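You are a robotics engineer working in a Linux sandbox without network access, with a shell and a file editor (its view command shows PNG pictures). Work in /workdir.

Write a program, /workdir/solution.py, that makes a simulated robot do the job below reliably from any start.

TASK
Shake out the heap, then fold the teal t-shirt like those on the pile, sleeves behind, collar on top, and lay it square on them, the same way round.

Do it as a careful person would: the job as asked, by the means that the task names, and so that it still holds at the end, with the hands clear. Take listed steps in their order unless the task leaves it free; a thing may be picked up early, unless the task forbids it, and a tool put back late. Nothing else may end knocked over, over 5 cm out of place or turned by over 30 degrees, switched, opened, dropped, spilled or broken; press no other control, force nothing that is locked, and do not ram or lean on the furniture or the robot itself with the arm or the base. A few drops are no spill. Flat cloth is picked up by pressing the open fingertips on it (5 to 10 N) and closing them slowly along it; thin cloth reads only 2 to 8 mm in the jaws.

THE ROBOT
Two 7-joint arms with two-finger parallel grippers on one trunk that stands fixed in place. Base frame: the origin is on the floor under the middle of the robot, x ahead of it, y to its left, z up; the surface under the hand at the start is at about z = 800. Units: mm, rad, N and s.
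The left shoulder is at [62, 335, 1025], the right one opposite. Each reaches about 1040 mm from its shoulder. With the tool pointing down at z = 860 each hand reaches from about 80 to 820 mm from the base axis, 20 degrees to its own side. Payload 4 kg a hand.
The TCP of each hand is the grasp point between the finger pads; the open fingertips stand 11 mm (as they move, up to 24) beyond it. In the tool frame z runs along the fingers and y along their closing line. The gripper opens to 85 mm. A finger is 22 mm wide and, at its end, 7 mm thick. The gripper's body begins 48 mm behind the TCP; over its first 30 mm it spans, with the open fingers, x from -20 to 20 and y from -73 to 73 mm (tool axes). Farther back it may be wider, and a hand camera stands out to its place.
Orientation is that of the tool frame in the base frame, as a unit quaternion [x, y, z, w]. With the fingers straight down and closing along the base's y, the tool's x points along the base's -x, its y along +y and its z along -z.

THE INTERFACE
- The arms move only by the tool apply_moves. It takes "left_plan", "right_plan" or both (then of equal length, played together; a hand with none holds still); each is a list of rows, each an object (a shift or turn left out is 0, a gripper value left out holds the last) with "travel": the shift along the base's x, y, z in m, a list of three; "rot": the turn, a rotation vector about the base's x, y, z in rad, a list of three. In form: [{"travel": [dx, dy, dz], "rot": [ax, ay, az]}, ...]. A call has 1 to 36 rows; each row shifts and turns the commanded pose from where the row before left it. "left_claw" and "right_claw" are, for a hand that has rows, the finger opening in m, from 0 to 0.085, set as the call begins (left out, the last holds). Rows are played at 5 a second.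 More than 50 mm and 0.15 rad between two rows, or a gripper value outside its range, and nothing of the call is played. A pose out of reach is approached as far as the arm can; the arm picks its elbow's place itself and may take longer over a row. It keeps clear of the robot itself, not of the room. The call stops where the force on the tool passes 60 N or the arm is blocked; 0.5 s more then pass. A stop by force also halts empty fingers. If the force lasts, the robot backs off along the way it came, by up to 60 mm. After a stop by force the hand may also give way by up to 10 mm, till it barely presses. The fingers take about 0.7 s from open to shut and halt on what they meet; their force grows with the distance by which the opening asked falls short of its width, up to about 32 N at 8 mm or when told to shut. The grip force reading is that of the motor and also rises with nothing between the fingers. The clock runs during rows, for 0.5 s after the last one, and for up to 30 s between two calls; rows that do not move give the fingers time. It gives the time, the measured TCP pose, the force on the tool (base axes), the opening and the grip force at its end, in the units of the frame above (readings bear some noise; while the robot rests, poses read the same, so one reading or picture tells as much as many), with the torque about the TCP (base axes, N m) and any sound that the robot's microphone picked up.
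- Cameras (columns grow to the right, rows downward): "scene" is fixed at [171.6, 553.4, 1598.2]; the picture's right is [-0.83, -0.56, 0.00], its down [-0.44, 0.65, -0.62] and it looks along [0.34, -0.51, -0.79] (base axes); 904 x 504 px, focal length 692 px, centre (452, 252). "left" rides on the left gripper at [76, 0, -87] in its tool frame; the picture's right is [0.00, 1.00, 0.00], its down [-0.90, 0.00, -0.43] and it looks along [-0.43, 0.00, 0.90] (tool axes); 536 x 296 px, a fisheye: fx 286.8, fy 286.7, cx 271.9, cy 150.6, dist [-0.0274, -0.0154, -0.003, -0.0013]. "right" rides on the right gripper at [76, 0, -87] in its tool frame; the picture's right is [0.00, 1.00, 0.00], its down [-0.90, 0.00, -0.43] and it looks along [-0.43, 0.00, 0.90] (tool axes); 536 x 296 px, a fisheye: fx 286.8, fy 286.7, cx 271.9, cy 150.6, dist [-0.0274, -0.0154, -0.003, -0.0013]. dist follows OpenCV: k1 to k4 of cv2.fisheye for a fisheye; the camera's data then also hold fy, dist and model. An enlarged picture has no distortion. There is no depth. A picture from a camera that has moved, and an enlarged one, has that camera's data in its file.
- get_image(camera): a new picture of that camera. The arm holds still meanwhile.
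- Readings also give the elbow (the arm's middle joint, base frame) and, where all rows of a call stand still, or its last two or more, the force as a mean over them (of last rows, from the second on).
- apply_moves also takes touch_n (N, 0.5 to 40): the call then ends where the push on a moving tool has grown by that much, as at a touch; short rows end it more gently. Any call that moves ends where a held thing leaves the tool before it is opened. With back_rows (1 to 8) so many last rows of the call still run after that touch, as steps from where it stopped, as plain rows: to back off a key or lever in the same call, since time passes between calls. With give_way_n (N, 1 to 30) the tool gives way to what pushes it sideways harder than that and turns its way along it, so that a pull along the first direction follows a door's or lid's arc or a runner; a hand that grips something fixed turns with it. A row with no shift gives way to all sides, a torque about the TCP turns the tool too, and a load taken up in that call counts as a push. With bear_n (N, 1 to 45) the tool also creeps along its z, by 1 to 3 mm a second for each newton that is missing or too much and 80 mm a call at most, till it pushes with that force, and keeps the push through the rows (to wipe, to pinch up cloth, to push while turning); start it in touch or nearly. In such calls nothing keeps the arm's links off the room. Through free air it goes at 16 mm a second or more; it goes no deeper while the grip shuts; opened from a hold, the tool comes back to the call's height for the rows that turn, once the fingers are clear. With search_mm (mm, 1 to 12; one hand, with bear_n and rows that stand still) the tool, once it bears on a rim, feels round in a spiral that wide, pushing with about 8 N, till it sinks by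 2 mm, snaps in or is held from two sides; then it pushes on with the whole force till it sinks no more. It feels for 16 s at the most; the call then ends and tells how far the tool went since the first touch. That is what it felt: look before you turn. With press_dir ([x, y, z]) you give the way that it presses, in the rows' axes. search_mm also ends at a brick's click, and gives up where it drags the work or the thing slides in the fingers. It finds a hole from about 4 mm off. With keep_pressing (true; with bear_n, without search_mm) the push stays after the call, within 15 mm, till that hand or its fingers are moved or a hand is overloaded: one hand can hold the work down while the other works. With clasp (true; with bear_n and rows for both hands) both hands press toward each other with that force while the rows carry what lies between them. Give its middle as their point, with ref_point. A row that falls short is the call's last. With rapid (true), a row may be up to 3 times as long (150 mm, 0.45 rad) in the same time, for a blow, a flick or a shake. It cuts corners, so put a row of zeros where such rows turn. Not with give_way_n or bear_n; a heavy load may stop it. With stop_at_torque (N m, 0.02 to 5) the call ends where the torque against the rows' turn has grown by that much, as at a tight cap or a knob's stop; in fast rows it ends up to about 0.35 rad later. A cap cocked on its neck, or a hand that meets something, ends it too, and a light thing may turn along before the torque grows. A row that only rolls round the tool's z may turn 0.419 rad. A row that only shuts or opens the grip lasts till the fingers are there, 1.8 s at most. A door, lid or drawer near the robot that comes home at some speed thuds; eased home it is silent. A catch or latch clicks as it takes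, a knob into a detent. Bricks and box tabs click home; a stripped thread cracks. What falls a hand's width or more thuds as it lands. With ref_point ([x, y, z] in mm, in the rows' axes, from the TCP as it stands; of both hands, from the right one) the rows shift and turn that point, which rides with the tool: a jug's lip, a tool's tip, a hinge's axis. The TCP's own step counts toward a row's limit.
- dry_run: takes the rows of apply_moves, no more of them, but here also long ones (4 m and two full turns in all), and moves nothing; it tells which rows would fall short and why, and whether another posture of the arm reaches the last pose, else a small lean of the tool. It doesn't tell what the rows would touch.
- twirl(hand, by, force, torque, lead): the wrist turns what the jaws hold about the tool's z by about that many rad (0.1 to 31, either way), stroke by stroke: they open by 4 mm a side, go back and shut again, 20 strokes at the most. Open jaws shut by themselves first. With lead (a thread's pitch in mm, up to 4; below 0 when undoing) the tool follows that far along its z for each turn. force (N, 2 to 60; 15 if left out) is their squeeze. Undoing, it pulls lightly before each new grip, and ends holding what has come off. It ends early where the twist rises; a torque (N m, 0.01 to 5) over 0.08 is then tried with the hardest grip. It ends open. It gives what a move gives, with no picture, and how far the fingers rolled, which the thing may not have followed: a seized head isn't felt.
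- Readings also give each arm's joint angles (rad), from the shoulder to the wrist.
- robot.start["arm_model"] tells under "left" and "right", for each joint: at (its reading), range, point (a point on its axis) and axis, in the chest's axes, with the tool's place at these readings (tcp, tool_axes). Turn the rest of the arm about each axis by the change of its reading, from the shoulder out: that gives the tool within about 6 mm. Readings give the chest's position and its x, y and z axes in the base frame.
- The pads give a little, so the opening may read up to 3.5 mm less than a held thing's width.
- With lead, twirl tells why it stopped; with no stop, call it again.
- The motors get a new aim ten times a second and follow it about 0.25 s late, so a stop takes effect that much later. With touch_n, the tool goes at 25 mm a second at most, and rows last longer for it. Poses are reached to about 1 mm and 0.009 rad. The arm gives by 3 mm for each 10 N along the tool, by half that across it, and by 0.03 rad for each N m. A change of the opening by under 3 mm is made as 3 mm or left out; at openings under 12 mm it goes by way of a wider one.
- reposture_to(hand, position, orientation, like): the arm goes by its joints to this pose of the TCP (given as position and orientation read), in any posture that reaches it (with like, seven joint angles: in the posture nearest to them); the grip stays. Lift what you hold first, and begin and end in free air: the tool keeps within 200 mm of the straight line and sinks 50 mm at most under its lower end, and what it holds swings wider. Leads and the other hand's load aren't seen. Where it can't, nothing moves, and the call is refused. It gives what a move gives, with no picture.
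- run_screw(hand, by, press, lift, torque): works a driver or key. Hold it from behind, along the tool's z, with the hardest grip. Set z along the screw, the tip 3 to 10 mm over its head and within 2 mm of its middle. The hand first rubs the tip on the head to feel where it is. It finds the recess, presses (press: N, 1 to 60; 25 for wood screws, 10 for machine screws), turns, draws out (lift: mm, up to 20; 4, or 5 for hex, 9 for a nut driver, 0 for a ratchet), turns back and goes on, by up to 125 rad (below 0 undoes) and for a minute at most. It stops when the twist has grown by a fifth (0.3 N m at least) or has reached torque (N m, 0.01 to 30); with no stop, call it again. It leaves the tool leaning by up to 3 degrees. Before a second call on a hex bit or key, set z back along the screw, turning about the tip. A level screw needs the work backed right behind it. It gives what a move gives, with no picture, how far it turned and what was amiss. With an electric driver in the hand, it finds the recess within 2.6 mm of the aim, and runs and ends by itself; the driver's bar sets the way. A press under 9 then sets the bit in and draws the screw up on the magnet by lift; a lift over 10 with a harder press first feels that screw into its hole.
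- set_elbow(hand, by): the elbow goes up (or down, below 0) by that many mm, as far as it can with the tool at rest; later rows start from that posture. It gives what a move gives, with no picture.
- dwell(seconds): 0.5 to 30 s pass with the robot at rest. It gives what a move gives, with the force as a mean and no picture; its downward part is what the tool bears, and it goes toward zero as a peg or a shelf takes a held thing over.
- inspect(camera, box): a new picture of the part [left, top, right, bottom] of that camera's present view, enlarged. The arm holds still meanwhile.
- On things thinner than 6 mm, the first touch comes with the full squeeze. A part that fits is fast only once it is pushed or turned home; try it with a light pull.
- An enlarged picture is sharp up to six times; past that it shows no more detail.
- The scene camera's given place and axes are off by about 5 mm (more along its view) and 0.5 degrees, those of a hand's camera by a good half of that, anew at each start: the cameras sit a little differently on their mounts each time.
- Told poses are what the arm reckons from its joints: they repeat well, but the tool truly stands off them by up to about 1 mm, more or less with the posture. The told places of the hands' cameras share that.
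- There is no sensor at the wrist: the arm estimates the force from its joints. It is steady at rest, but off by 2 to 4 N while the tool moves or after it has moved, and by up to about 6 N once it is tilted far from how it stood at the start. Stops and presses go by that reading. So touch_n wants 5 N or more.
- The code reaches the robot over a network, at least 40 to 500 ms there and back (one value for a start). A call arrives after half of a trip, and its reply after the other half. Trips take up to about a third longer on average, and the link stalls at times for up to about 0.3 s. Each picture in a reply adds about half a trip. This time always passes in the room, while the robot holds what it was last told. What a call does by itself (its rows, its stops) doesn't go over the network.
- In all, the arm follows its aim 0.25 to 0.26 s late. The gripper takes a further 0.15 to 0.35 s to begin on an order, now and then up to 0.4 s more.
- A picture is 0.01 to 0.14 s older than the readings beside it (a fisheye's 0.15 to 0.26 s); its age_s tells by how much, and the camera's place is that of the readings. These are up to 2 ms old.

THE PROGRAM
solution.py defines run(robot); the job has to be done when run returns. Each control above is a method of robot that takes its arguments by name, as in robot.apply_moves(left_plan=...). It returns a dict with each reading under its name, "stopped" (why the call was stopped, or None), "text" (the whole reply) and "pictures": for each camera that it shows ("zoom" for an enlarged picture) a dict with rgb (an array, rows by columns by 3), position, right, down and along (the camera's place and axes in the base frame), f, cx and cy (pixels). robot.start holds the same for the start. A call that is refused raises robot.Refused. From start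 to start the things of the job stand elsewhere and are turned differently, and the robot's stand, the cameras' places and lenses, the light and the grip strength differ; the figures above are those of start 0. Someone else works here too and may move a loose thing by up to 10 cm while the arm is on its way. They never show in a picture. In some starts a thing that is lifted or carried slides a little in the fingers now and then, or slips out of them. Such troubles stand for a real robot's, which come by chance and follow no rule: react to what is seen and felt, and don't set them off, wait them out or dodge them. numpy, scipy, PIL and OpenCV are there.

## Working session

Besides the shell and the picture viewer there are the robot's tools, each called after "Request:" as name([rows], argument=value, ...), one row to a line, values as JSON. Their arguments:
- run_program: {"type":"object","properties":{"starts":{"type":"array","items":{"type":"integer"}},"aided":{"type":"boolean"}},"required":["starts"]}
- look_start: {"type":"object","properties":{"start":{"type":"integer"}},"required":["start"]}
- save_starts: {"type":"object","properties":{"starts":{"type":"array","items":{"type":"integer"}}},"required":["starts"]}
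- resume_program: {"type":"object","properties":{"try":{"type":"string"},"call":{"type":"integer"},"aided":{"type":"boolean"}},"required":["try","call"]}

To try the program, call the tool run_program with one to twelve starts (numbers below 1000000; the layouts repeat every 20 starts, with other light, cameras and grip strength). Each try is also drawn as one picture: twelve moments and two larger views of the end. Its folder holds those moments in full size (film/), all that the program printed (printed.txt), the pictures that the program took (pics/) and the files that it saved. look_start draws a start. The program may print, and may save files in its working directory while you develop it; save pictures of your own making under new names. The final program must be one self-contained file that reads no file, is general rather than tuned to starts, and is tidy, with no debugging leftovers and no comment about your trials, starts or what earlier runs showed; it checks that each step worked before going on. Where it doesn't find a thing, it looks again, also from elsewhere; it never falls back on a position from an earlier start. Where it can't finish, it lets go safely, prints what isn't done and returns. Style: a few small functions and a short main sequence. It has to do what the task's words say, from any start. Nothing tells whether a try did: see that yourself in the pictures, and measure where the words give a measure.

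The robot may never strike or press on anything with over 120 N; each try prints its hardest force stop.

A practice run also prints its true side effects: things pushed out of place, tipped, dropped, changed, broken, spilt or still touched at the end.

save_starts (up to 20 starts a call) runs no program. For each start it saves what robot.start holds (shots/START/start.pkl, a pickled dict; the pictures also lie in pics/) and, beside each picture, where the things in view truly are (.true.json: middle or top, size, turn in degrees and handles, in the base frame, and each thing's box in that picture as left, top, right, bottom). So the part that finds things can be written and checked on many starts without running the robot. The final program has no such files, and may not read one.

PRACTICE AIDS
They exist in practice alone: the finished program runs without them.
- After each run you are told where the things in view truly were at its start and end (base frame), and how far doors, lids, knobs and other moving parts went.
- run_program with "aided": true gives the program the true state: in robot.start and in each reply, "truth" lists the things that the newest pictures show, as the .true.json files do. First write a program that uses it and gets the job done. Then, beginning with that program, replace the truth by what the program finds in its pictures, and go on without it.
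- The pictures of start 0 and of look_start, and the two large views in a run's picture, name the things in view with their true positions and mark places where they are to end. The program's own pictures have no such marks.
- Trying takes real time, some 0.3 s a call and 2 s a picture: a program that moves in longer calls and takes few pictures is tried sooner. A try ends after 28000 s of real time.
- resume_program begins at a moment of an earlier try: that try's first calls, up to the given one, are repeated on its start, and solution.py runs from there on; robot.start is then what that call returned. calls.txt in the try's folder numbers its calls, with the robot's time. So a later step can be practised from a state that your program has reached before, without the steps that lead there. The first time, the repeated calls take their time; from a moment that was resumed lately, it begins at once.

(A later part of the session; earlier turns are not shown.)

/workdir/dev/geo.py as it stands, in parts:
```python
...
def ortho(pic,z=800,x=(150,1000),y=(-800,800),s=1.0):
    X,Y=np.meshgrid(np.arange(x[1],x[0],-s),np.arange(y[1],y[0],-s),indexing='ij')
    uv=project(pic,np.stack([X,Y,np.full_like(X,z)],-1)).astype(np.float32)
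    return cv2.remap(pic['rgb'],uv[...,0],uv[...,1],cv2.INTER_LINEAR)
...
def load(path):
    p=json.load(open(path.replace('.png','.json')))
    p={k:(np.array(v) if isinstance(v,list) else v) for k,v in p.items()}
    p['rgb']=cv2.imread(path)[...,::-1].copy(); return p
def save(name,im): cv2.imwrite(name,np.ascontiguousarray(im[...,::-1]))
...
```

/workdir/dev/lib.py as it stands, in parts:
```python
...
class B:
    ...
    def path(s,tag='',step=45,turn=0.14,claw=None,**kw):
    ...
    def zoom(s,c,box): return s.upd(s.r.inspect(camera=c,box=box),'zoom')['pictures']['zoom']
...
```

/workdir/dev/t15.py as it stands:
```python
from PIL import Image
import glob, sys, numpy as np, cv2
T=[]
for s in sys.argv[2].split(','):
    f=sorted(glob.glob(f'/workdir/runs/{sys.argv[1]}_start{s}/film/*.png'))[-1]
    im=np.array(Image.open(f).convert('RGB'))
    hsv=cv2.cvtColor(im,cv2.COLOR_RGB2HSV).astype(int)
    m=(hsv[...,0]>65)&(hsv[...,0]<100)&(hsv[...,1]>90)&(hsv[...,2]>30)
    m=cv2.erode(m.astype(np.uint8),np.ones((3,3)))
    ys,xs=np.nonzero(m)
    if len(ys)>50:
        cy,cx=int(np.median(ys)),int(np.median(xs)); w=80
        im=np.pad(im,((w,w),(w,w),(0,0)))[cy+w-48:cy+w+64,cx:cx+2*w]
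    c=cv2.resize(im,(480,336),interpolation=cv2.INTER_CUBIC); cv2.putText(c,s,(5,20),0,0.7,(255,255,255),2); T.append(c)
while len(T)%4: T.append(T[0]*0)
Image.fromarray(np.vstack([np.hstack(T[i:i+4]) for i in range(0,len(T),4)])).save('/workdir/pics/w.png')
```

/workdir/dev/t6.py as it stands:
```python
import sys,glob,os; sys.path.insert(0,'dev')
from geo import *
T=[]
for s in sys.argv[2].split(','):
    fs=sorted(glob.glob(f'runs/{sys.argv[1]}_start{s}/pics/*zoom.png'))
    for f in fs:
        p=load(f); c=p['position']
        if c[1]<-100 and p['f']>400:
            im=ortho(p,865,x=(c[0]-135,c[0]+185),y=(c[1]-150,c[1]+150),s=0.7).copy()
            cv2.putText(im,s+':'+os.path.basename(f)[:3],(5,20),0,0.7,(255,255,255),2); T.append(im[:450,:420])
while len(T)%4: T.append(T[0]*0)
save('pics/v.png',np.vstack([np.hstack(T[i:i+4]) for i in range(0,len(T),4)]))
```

Request:
run_program(starts=[40,41,42,43,44,45,46,47,48,49,50,51])

```text
start 40: the program ran to its end; ended at 280 s after 122 calls; force stops 0; side effects: none; picture: runs/018_start40/film.png
truly, at the start (base frame, mm): teal t-shirt middle [490.0, 159.0, 832.0], its own corners (two of the hem, then the upper outer ends) [[411.0, 155.0, 801.0], [483.0, 163.0, 801.0], [539.0, 61.0, 801.0], [435.0, 236.0, 801.0]], the middle of its top edge [574.0, 137.0, 805.0], 21% lying open; folded red t-shirt middle [441.0, -258.0, 837.0], turned -91.0 degrees; folded blue t-shirt middle [443.0, -264.0, 816.0], turned -92.0 degrees; shirt board middle [442.0, -261.0, 803.0], turned -92.0 degrees
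truly, at the end (base frame, mm): teal t-shirt middle [440.0, -258.0, 863.0], its own corners (two of the hem, then the upper outer ends) [[515.0, -218.0, 850.0], [500.0, -296.0, 854.0], [488.0, -258.0, 861.0], [461.0, -273.0, 856.0]], the middle of its top edge [562.0, -244.0, 836.0], 30% lying open; folded red t-shirt middle [441.0, -258.0, 837.0], turned -91.0 degrees; folded blue t-shirt middle [443.0, -264.0, 816.0], turned -92.0 degrees; shirt board middle [442.0, -261.0, 803.0], turned -92.0 degrees
The teal shirt lies folded on the pile.

start 41: the program ran to its end; ended at 340 s after 152 calls; force stops 0; side effects: none; picture: runs/018_start41/film.png
truly, at the start (base frame, mm): teal t-shirt middle [484.0, 141.0, 832.0], its own corners (two of the hem, then the upper outer ends) [[563.0, 145.0, 801.0], [491.0, 137.0, 801.0], [435.0, 239.0, 801.0], [539.0, 64.0, 801.0]], the middle of its top edge [400.0, 163.0, 805.0], 20% lying open; folded red t-shirt middle [455.0, -169.0, 837.0], turned -83.0 degrees; folded blue t-shirt middle [459.0, -168.0, 816.0], turned -84.0 degrees; shirt board middle [455.0, -171.0, 803.0], turned -83.0 degrees
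truly, at the end (base frame, mm): teal t-shirt middle [434.0, -176.0, 863.0], its own corners (two of the hem, then the upper outer ends) [[512.0, -123.0, 853.0], [518.0, -205.0, 854.0], [454.0, -140.0, 871.0], [468.0, -198.0, 868.0]], the middle of its top edge [549.0, -165.0, 849.0], 28% lying open; folded red t-shirt middle [454.0, -169.0, 837.0], turned -83.0 degrees; folded blue t-shirt middle [459.0, -168.0, 816.0], turned -84.0 degrees; shirt board middle [455.0, -171.0, 803.0], turned -83.0 degrees
The teal shirt lies folded on the pile.

start 42: the program ran to its end; ended at 285 s after 123 calls; force stops 0; side effects: none; picture: runs/018_start42/film.png
truly, at the start (base frame, mm): teal t-shirt middle [490.0, 159.0, 832.0], its own corners (two of the hem, then the upper outer ends) [[411.0, 155.0, 801.0], [483.0, 163.0, 801.0], [539.0, 61.0, 801.0], [435.0, 236.0, 801.0]], the middle of its top edge [574.0, 137.0, 805.0], 21% lying open; folded red t-shirt middle [468.0, -242.0, 837.0], turned -93.0 degrees; folded blue t-shirt middle [469.0, -249.0, 816.0], turned -94.0 degrees; shirt board middle [468.0, -244.0, 803.0], turned -94.0 degrees
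truly, at the end (base frame, mm): teal t-shirt middle [462.0, -240.0, 862.0], its own corners (two of the hem, then the upper outer ends) [[543.0, -214.0, 851.0], [544.0, -276.0, 853.0], [491.0, -261.0, 867.0], [496.0, -262.0, 861.0]], the middle of its top edge [584.0, -236.0, 847.0], 28% lying open; folded red t-shirt middle [468.0, -242.0, 837.0], turned -93.0 degrees; folded blue t-shirt middle [469.0, -249.0, 816.0], turned -94.0 degrees; shirt board middle [468.0, -244.0, 803.0], turned -94.0 degrees
The teal shirt lies folded on the pile.

start 43: the program ran to its end; ended at 256 s after 109 calls; force stops 0; side effects: none; picture: runs/018_start43/film.png
truly, at the start (base frame, mm): teal t-shirt middle [484.0, 141.0, 832.0], its own corners (two of the hem, then the upper outer ends) [[563.0, 146.0, 801.0], [491.0, 137.0, 801.0], [435.0, 239.0, 801.0], [539.0, 64.0, 801.0]], the middle of its top edge [400.0, 163.0, 805.0], 20% lying open; folded red t-shirt middle [458.0, -216.0, 837.0], turned -93.0 degrees; folded blue t-shirt middle [459.0, -223.0, 816.0], turned -94.0 degrees; shirt board middle [458.0, -218.0, 803.0], turned -93.0 degrees
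truly, at the end (base frame, mm): teal t-shirt middle [447.0, -221.0, 863.0], its own corners (two of the hem, then the upper outer ends) [[516.0, -157.0, 851.0], [518.0, -278.0, 852.0], [475.0, -247.0, 873.0], [477.0, -245.0, 853.0]], the middle of its top edge [571.0, -213.0, 849.0], 30% lying open; folded red t-shirt middle [458.0, -216.0, 837.0], turned -93.0 degrees; folded blue t-shirt middle [459.0, -223.0, 816.0], turned -94.0 degrees; shirt board middle [458.0, -218.0, 803.0], turned -93.0 degrees
The teal shirt lies folded on the pile.

start 44: the program ran to its end; ended at 286 s after 122 calls; force stops 0; side effects: none; picture: runs/018_start44/film.png
truly, at the start (base frame, mm): teal t-shirt middle [490.0, 159.0, 832.0], its own corners (two of the hem, then the upper outer ends) [[411.0, 155.0, 801.0], [483.0, 163.0, 801.0], [539.0, 61.0, 801.0], [435.0, 236.0, 801.0]], the middle of its top edge [574.0, 137.0, 805.0], 21% lying open; folded red t-shirt middle [461.0, -307.0, 837.0], turned -96.0 degrees; folded blue t-shirt middle [462.0, -317.0, 816.0], turned -97.0 degrees; shirt board middle [461.0, -310.0, 803.0], turned -97.0 degrees
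truly, at the end (base frame, mm): teal t-shirt middle [452.0, -302.0, 864.0], its own corners (two of the hem, then the upper outer ends) [[541.0, -269.0, 852.0], [542.0, -361.0, 857.0], [490.0, -317.0, 877.0], [481.0, -345.0, 863.0]], the middle of its top edge [569.0, -296.0, 849.0], 27% lying open; folded red t-shirt middle [461.0, -307.0, 837.0], turned -96.0 degrees; folded blue t-shirt middle [462.0, -317.0, 816.0], turned -97.0 degrees; shirt board middle [461.0, -310.0, 803.0], turned -97.0 degrees
The teal shirt lies folded on the pile.

start 45: the program ran to its end; ended at 251 s after 109 calls; force stops 0; side effects: none; picture: runs/018_start45/film.png
truly, at the start (base frame, mm): teal t-shirt middle [484.0, 141.0, 832.0], its own corners (two of the hem, then the upper outer ends) [[563.0, 145.0, 801.0], [491.0, 137.0, 801.0], [435.0, 239.0, 801.0], [539.0, 64.0, 801.0]], the middle of its top edge [400.0, 163.0, 805.0], 20% lying open; folded red t-shirt middle [450.0, -218.0, 837.0], turned -92.0 degrees; folded blue t-shirt middle [451.0, -225.0, 816.0], turned -93.0 degrees; shirt board middle [450.0, -221.0, 803.0], turned -93.0 degrees
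truly, at the end (base frame, mm): teal t-shirt middle [436.0, -217.0, 862.0], its own corners (two of the hem, then the upper outer ends) [[528.0, -182.0, 855.0], [533.0, -274.0, 854.0], [485.0, -181.0, 871.0], [461.0, -255.0, 868.0]], the middle of its top edge [550.0, -210.0, 849.0], 28% lying open; folded red t-shirt middle [450.0, -218.0, 837.0], turned -92.0 degrees; folded blue t-shirt middle [451.0, -225.0, 816.0], turned -93.0 degrees; shirt board middle [450.0, -221.0, 803.0], turned -93.0 degrees
The teal shirt lies folded on the pile.

start 46: the program ran to its end; ended at 313 s after 123 calls; force stops 0; side effects: none; picture: runs/018_start46/film.png
truly, at the start (base frame, mm): teal t-shirt middle [490.0, 159.0, 832.0], its own corners (two of the hem, then the upper outer ends) [[411.0, 155.0, 801.0], [483.0, 163.0, 801.0], [539.0, 61.0, 801.0], [435.0, 236.0, 801.0]], the middle of its top edge [574.0, 137.0, 805.0], 21% lying open; folded red t-shirt middle [465.0, -302.0, 837.0], turned -92.0 degrees; folded blue t-shirt middle [466.0, -309.0, 816.0], turned -93.0 degrees; shirt board middle [465.0, -305.0, 803.0], turned -93.0 degrees
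truly, at the end (base frame, mm): teal t-shirt middle [462.0, -309.0, 864.0], its own corners (two of the hem, then the upper outer ends) [[547.0, -244.0, 851.0], [545.0, -360.0, 852.0], [504.0, -291.0, 867.0], [493.0, -352.0, 866.0]], the middle of its top edge [581.0, -312.0, 846.0], 28% lying open; folded red t-shirt middle [465.0, -302.0, 837.0], turned -92.0 degrees; folded blue t-shirt middle [466.0, -309.0, 816.0], turned -93.0 degrees; shirt board middle [465.0, -305.0, 803.0], turned -93.0 degrees
The teal shirt lies folded on the pile.

start 47: the program ran to its end; ended at 289 s after 122 calls; force stops 0; side effects: none; picture: runs/018_start47/film.png
truly, at the start (base frame, mm): teal t-shirt middle [490.0, 159.0, 832.0], its own corners (two of the hem, then the upper outer ends) [[411.0, 155.0, 801.0], [483.0, 163.0, 801.0], [539.0, 61.0, 801.0], [435.0, 236.0, 801.0]], the middle of its top edge [574.0, 137.0, 805.0], 21% lying open; folded red t-shirt middle [456.0, -209.0, 837.0], turned -90.0 degrees; folded blue t-shirt middle [458.0, -215.0, 816.0], turned -92.0 degrees; shirt board middle [456.0, -212.0, 803.0], turned -91.0 degrees
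truly, at the end (base frame, mm): teal t-shirt middle [438.0, -204.0, 863.0], its own corners (two of the hem, then the upper outer ends) [[527.0, -167.0, 853.0], [524.0, -235.0, 855.0], [488.0, -189.0, 865.0], [476.0, -246.0, 866.0]], the middle of its top edge [556.0, -182.0, 849.0], 29% lying open; folded red t-shirt middle [456.0, -209.0, 837.0], turned -90.0 degrees; folded blue t-shirt middle [458.0, -215.0, 816.0], turned -92.0 degrees; shirt board middle [456.0, -212.0, 803.0], turned -91.0 degrees
The teal shirt lies folded on the pile.

start 48: the program ran to its end; ended at 393 s after 177 calls; force stops 0; side effects: none; picture: runs/018_start48/film.png
truly, at the start (base frame, mm): teal t-shirt middle [490.0, 159.0, 832.0], its own corners (two of the hem, then the upper outer ends) [[411.0, 155.0, 801.0], [483.0, 163.0, 801.0], [539.0, 61.0, 801.0], [435.0, 236.0, 801.0]], the middle of its top edge [574.0, 137.0, 805.0], 21% lying open; folded red t-shirt middle [471.0, -251.0, 837.0], turned -90.0 degrees; folded blue t-shirt middle [473.0, -257.0, 816.0], turned -92.0 degrees; shirt board middle [472.0, -254.0, 803.0], turned -91.0 degrees
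truly, at the end (base frame, mm): teal t-shirt middle [468.0, -255.0, 862.0], its own corners (two of the hem, then the upper outer ends) [[556.0, -160.0, 849.0], [539.0, -309.0, 851.0], [507.0, -230.0, 866.0], [507.0, -261.0, 864.0]], the middle of its top edge [587.0, -265.0, 848.0], 30% lying open; folded red t-shirt middle [471.0, -251.0, 837.0], turned -90.0 degrees; folded blue t-shirt middle [473.0, -257.0, 816.0], turned -92.0 degrees; shirt board middle [472.0, -254.0, 803.0], turned -91.0 degrees
The teal shirt lies folded on the pile.

start 49: the program ran to its end; ended at 815 s after 343 calls; force stops 0; side effects: none; picture: runs/018_start49/film.png
truly, at the start (base frame, mm): teal t-shirt middle [490.0, 159.0, 832.0], its own corners (two of the hem, then the upper outer ends) [[411.0, 155.0, 801.0], [483.0, 163.0, 801.0], [539.0, 61.0, 801.0], [435.0, 236.0, 801.0]], the middle of its top edge [574.0, 137.0, 805.0], 21% lying open; folded red t-shirt middle [475.0, -166.0, 837.0], turned -86.0 degrees; folded blue t-shirt middle [479.0, -168.0, 816.0], turned -88.0 degrees; shirt board middle [475.0, -169.0, 803.0], turned -87.0 degrees
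truly, at the end (base frame, mm): teal t-shirt middle [459.0, -168.0, 862.0], its own corners (two of the hem, then the upper outer ends) [[562.0, -91.0, 857.0], [534.0, -211.0, 849.0], [501.0, -137.0, 870.0], [504.0, -185.0, 862.0]], the middle of its top edge [569.0, -153.0, 849.0], 28% lying open; folded red t-shirt middle [475.0, -166.0, 837.0], turned -86.0 degrees; folded blue t-shirt middle [479.0, -169.0, 816.0], turned -88.0 degrees; shirt board middle [475.0, -169.0, 803.0], turned -87.0 degrees
Trouble: the shirt is not folded like the others.
The teal shirt lies folded on the pile.

start 50: the program ran to its end; ended at 376 s after 164 calls; force stops 0; side effects: none; picture: runs/018_start50/film.png
truly, at the start (base frame, mm): teal t-shirt middle [490.0, 159.0, 832.0], its own corners (two of the hem, then the upper outer ends) [[411.0, 155.0, 801.0], [483.0, 163.0, 801.0], [539.0, 61.0, 801.0], [435.0, 236.0, 801.0]], the middle of its top edge [574.0, 137.0, 805.0], 21% lying open; folded red t-shirt middle [450.0, -262.0, 837.0], turned -88.0 degrees; folded blue t-shirt middle [454.0, -265.0, 816.0], turned -89.0 degrees; shirt board middle [450.0, -264.0, 803.0], turned -88.0 degrees
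truly, at the end (base frame, mm): teal t-shirt middle [436.0, -260.0, 862.0], its own corners (two of the hem, then the upper outer ends) [[528.0, -228.0, 852.0], [530.0, -319.0, 854.0], [472.0, -235.0, 875.0], [471.0, -301.0, 865.0]], the middle of its top edge [547.0, -239.0, 849.0], 27% lying open; folded red t-shirt middle [450.0, -262.0, 837.0], turned -88.0 degrees; folded blue t-shirt middle [454.0, -265.0, 816.0], turned -89.0 degrees; shirt board middle [450.0, -264.0, 803.0], turned -88.0 degrees
The teal shirt lies folded on the pile.

start 51: the program ran to its end; ended at 764 s after 371 calls; force stops 0; side effects: none; picture: runs/018_start51/film.png
truly, at the start (base frame, mm): teal t-shirt middle [484.0, 141.0, 832.0], its own corners (two of the hem, then the upper outer ends) [[563.0, 145.0, 801.0], [491.0, 137.0, 801.0], [435.0, 239.0, 801.0], [539.0, 64.0, 801.0]], the middle of its top edge [400.0, 163.0, 805.0], 20% lying open; folded red t-shirt middle [455.0, -318.0, 837.0], turned -81.0 degrees; folded blue t-shirt middle [459.0, -316.0, 816.0], turned -82.0 degrees; shirt board middle [455.0, -321.0, 803.0], turned -82.0 degrees
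truly, at the end (base frame, mm): teal t-shirt middle [448.0, -318.0, 864.0], its own corners (two of the hem, then the upper outer ends) [[524.0, -269.0, 859.0], [516.0, -347.0, 855.0], [491.0, -296.0, 865.0], [471.0, -334.0, 868.0]], the middle of its top edge [567.0, -291.0, 849.0], 29% lying open; folded red t-shirt middle [455.0, -318.0, 837.0], turned -81.0 degrees; folded blue t-shirt middle [459.0, -317.0, 816.0], turned -82.0 degrees; shirt board middle [455.0, -321.0, 803.0], turned -82.0 degrees
Trouble: the shirt is not square on the pile.
Trouble: the right hand holds no cloth.
The teal shirt lies folded on the pile.
```

```bash
cd /workdir; cmp solution.py dev/sol018.py && echo same; python dev/t22.py 018; python dev/t6.py 018 40,41,42,43,44,45,46,47,48,49,50,51; python dev/t15.py 018 40,41,42,43,44,45,46,47,48,49,50,51
```

```text
same
018_start40 154 [ 436 -258] -0.6 844 over [ 14   6 -11   5] mot [-19.   1.] fill 0.882 prot [6, 4] sh 0 red 64 OK
018_start41 188 [ 450 -170] 7.4 846 over [-7 -2  2  6] mot [-33.  -7.] fill 0.887 prot [5, 5] sh 0 red 196 OK
018_start42 155 [ 466 -243] -1.8 844 over [10  8 -8  5] mot [-28.  10.] fill 0.866 prot [6, 12] sh 0 red 0 OK
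018_start43 139 [ 455 -220] -1.2 847 over [6 5 0 9] mot [-20.   8.] fill 0.88 prot [6, 7] sh 0 red 0 OK
018_start44 155 [ 457 -306] -5.7 841 over [ 4  4 -7 -6] mot [-31.  11.] fill 0.888 prot [5, 9] sh 0 red 92 OK
018_start45 139 [ 446 -219] -0.7 854 over [-2  3  1  4] mot [-27.   4.] fill 0.876 prot [4, 10] sh 0 red 4 OK
018_start46 157 [ 467 -304] -0.6 847 over [  6  -4 -11  11] mot [-20.   3.] fill 0.894 prot [6, 8] sh 0 red 88 OK
018_start47 153 [ 454 -210] 0.0 854 over [ 1 12  0  0] mot [-32.  11.] fill 0.87 prot [6, 4] sh 0 red 32 OK
018_start48 215 [ 466 -252] 0.0 845 over [ 5  6 -7 15] mot [-18.  -5.] fill 0.878 prot [10, 8] sh 24 red 8 OK
018_start49 187 [ 472 -166] 3.4 843 over [ 6  2 -5 15] mot [-29.   9.] fill 0.821 prot [9, 13] sh 76 red 0 the shirt is not folded like the others
018_start49 394 [ 472 -167] 3.8 843 over [-7 10 -1  3] mot [-33.  -1.] fill 0.881 prot [6, 5] sh 0 red 8 OK
018_start50 201 [ 448 -260] 2.7 841 over [-5  7 -2 -1] mot [-29.  10.] fill 0.875 prot [7, 7] sh 0 red 16 OK
018_start51 154 [ 450 -316] 9.9 847 over [12 11 -2 22] mot [-14.  -7.] fill 0.836 prot [10, 10] sh 568 red 0 the shirt is not square on the pile
018_start51 421 [ 449 -315] 9.0 847 over [15  4 -7  4] mot [-24.   2.] fill 0.875 prot [7, 4] sh 0 red 0 OK
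```

View /workdir/pics/v.png

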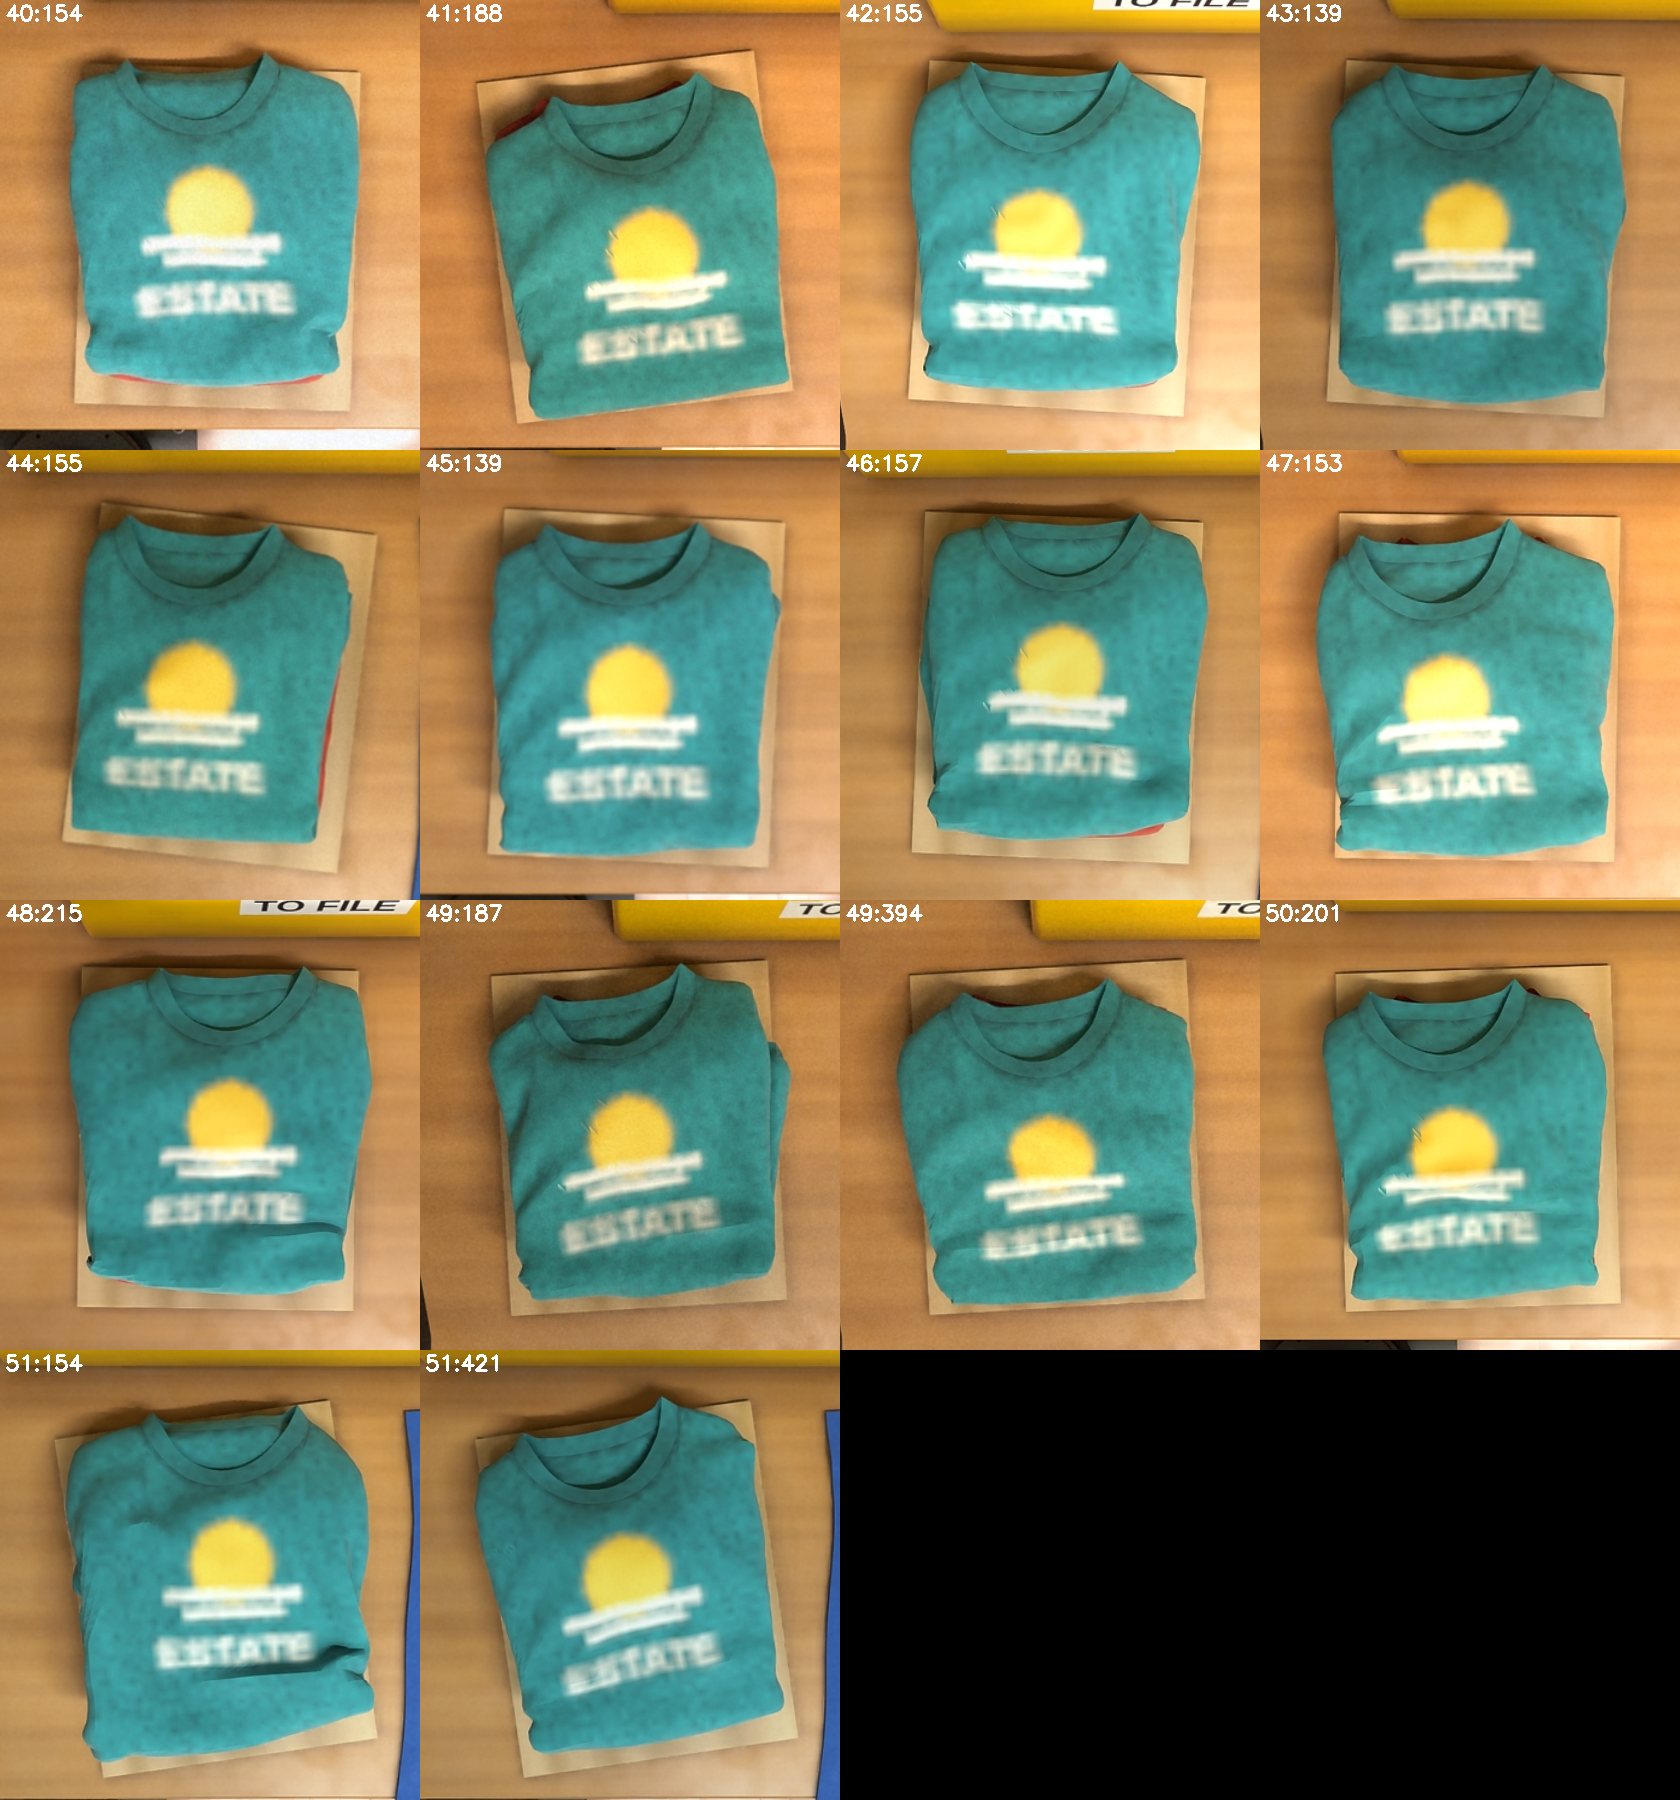

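View /workdir/pics/w.png

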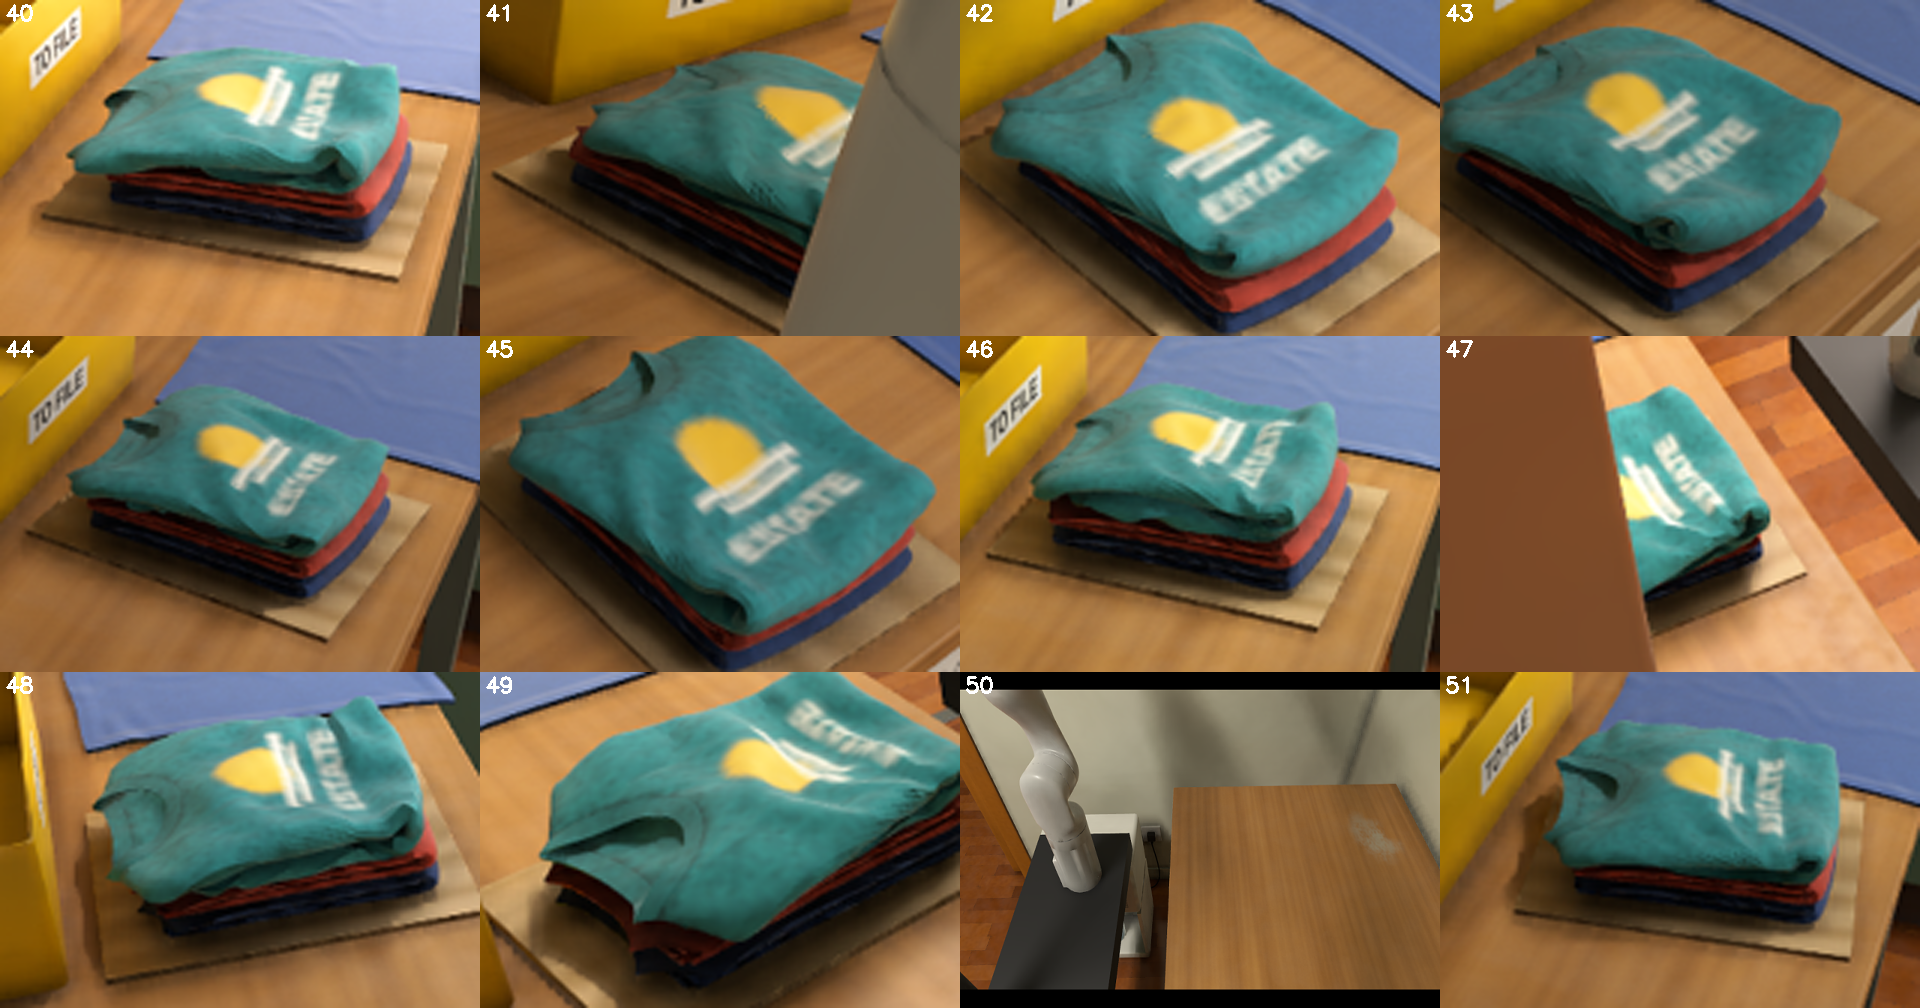

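```bash
cd /workdir; ls runs/018_start51 runs/018_start51/pics | head -60; sed -n '120,260p' runs/018_start51/calls.txt | cut -c1-170
```

```text
runs/018_start51:
calls.txt
film
film.png
pics
printed.txt
solution.py

runs/018_start51/pics:
000_left.json
000_left.png
000_right.json
000_right.png
000_scene.json
000_scene.png
007_zoom.json
007_zoom.png
025_zoom.json
025_zoom.png
041_zoom.json
041_zoom.png
060_zoom.json
060_zoom.png
079_zoom.json
079_zoom.png
098_zoom.json
098_zoom.png
110_zoom.json
110_zoom.png
121_zoom.json
121_zoom.png
133_zoom.json
133_zoom.png
136_zoom.json
136_zoom.png
139_zoom.json
139_zoom.png
154_zoom.json
154_zoom.png
160_zoom.json
160_zoom.png
162_zoom.json
162_zoom.png
176_zoom.json
176_zoom.png
191_zoom.json
191_zoom.png
206_zoom.json
206_zoom.png
219_zoom.json
219_zoom.png
235_zoom.json
235_zoom.png
251_zoom.json
251_zoom.png
262_zoom.json
262_zoom.png
273_zoom.json
273_zoom.png
282_zoom.json
120 260.2 s apply_moves
121 261.2 s apply_moves
122 264.6 s apply_moves
123 265.7 s dwell
124 265.7 s inspect
125 268.1 s apply_moves
126 269.5 s apply_moves
127 271.0 s apply_moves
128 272.1 s dwell
129 272.1 s inspect
130 273.3 s dwell
131 273.3 s inspect
132 275.2 s apply_moves
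133 276.6 s apply_moves
134 277.6 s apply_moves
135 280.3 s apply_moves
136 282.1 s apply_moves
137 284.6 s apply_moves
138 285.4 s apply_moves
139 288.8 s apply_moves
140 292.1 s apply_moves
141 295.3 s apply_moves
142 296.7 s apply_moves
143 297.7 s dwell
144 297.8 s inspect
145 300.5 s apply_moves
146 301.6 s apply_moves
147 303.4 s apply_moves
148 304.7 s apply_moves
149 306.1 s apply_moves
150 307.0 s apply_moves
151 308.2 s apply_moves
152 310.9 s apply_moves
153 315.8 s apply_moves
154 319.4 s apply_moves
155 321.7 s apply_moves
156 322.7 s dwell
157 322.8 s inspect
158 325.4 s apply_moves
159 326.5 s apply_moves
160 328.3 s apply_moves
161 329.8 s apply_moves
162 332.1 s apply_moves
163 333.6 s apply_moves
164 334.5 s apply_moves
165 338.4 s apply_moves
166 343.3 s apply_moves
167 345.4 s apply_moves
168 346.5 s apply_moves
169 350.0 s apply_moves
170 351.1 s dwell
171 351.1 s inspect
172 353.2 s apply_moves
173 355.8 s apply_moves
174 357.7 s apply_moves
175 359.4 s apply_moves
176 361.0 s apply_moves
177 362.5 s apply_moves
178 365.0 s apply_moves
179 368.3 s apply_moves
180 373.1 s apply_moves
181 374.5 s apply_moves
182 375.6 s dwell
183 375.6 s inspect
184 377.7 s apply_moves
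185 378.9 s apply_moves
186 380.6 s apply_moves
187 381.9 s apply_moves
188 384.6 s apply_moves
189 385.9 s apply_moves
190 386.7 s apply_moves
191 390.6 s apply_moves
192 395.5 s apply_moves
193 397.8 s apply_moves
194 399.6 s apply_moves
195 402.8 s apply_moves
196 403.8 s dwell
197 403.9 s inspect
198 406.7 s apply_moves
199 407.8 s apply_moves
200 409.6 s apply_moves
201 410.9 s apply_moves
202 413.7 s apply_moves
203 415.6 s apply_moves
204 416.4 s apply_moves
205 420.1 s apply_moves
206 424.3 s apply_moves
207 427.9 s apply_moves
208 429.2 s apply_moves
209 430.1 s apply_moves
210 433.0 s apply_moves
211 434.1 s dwell
212 434.1 s inspect
213 437.6 s apply_moves
214 438.8 s apply_moves
215 440.6 s apply_moves
216 441.9 s apply_moves
217 445.5 s apply_moves
218 446.8 s apply_moves
219 448.5 s apply_moves
220 451.6 s apply_moves
221 452.6 s dwell
222 452.7 s inspect
223 456.2 s apply_moves
224 458.1 s apply_moves
225 459.8 s apply_moves
226 461.6 s apply_moves
227 464.1 s apply_moves
228 465.3 s apply_moves
229 467.0 s apply_moves
230 469.9 s apply_moves
231 471.0 s dwell
232 471.0 s inspect
233 474.6 s apply_moves
234 476.6 s apply_moves
235 478.3 s apply_moves
236 479.9 s apply_moves
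237 482.2 s apply_moves
238 484.5 s apply_moves
239 487.8 s apply_moves
240 488.8 s dwell
241 488.9 s inspect
242 491.9 s apply_moves
243 495.0 s apply_moves
244 496.9 s apply_moves
245 498.6 s apply_moves
246 500.0 s apply_moves
247 501.5 s apply_moves
248 505.3 s apply_moves
249 508.5 s apply_moves
250 512.9 s apply_moves
251 514.6 s apply_moves
252 515.6 s dwell
253 515.7 s inspect
254 518.3 s apply_moves
255 520.2 s apply_moves
256 522.0 s apply_moves
257 523.3 s apply_moves
258 525.7 s apply_moves
259 527.3 s apply_moves
260 528.0 s apply_moves
```

View /workdir/runs/018_start51/film.png

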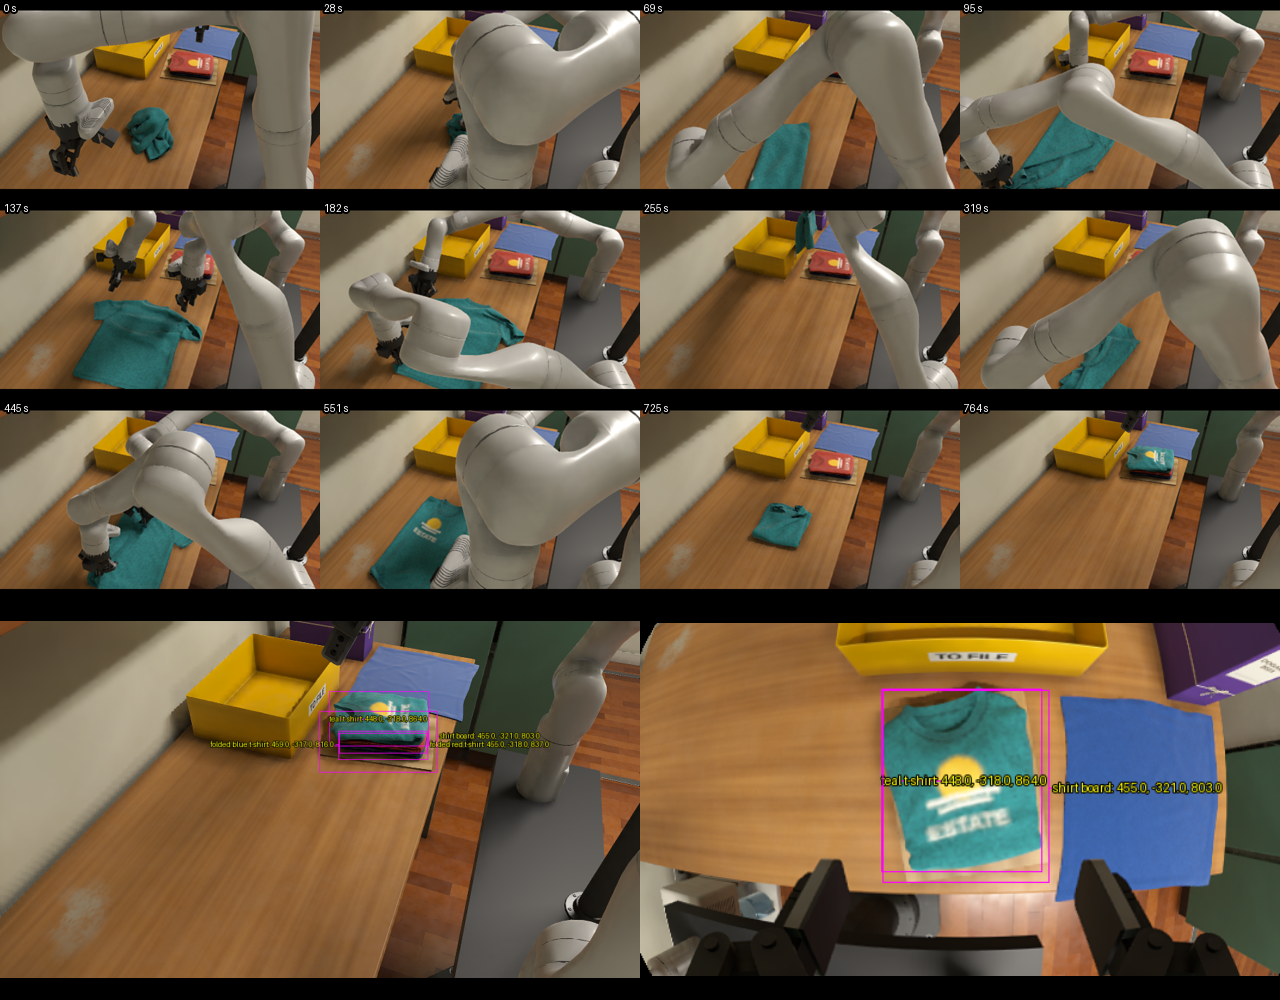

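```bash
cd /workdir; cat > dev/t23.py <<'E'
import sys,glob,os; sys.path.insert(0,'dev')
from geo import *
T=[]
fs=sorted(glob.glob(f'runs/{sys.argv[1]}/pics/*zoom.png'))
calls=[l.split() for l in open(f'runs/{sys.argv[1]}/calls.txt') if 'inspect' in l]
for f,c in zip(fs,calls):
    if not int(sys.argv[2])<=int(c[0])<=int(sys.argv[3]): continue
    p=load(f)
    im=ortho(p,805,x=(250,850),y=(-120,620),s=2).copy()
    cv2.putText(im,f'call {c[0]} {c[1]}s',(5,20),0,0.6,(255,255,255),2); T.append(im)
while len(T)%5: T.append(T[0]*0)
save('pics/v.png',np.vstack([np.hstack(T[i:i+5]) for i in range(0,len(T),5)]))
E
python dev/t23.py 018_start51 130 371; sed -n '240,300p' runs/018_start51/calls.txt | tr '\n' ';'
```

```text
240 488.8 s dwell;241 488.9 s inspect;242 491.9 s apply_moves;243 495.0 s apply_moves;244 496.9 s apply_moves;245 498.6 s apply_moves;246 500.0 s apply_moves;247 501.5 s apply_moves;248 505.3 s apply_moves;249 508.5 s apply_moves;250 512.9 s apply_moves;251 514.6 s apply_moves;252 515.6 s dwell;253 515.7 s inspect;254 518.3 s apply_moves;255 520.2 s apply_moves;256 522.0 s apply_moves;257 523.3 s apply_moves;258 525.7 s apply_moves;259 527.3 s apply_moves;260 528.0 s apply_moves;261 531.9 s apply_moves;262 537.1 s apply_moves;263 539.2 s apply_moves;264 540.1 s apply_moves;265 543.6 s apply_moves;266 544.7 s dwell;267 544.7 s inspect;268 547.1 s apply_moves;269 550.6 s apply_moves;270 551.8 s apply_moves;271 553.5 s apply_moves;272 555.3 s apply_moves;273 556.8 s apply_moves;274 560.3 s apply_moves;275 563.6 s apply_moves;276 567.7 s apply_moves;277 569.1 s apply_moves;278 570.1 s dwell;279 570.2 s inspect;280 572.2 s apply_moves;281 573.4 s apply_moves;282 575.1 s apply_moves;283 576.6 s apply_moves;284 579.1 s apply_moves;285 580.8 s apply_moves;286 581.6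 s apply_moves;287 585.4 s apply_moves;288 590.4 s apply_moves;289 592.5 s apply_moves;290 594.2 s apply_moves;291 597.8 s apply_moves;292 598.9 s dwell;293 598.9 s inspect;294 601.5 s apply_moves;295 603.4 s apply_moves;296 605.2 s apply_moves;297 606.7 s apply_moves;298 609.2 s apply_moves;299 610.6 s apply_moves;300 611.3 s apply_moves;
```

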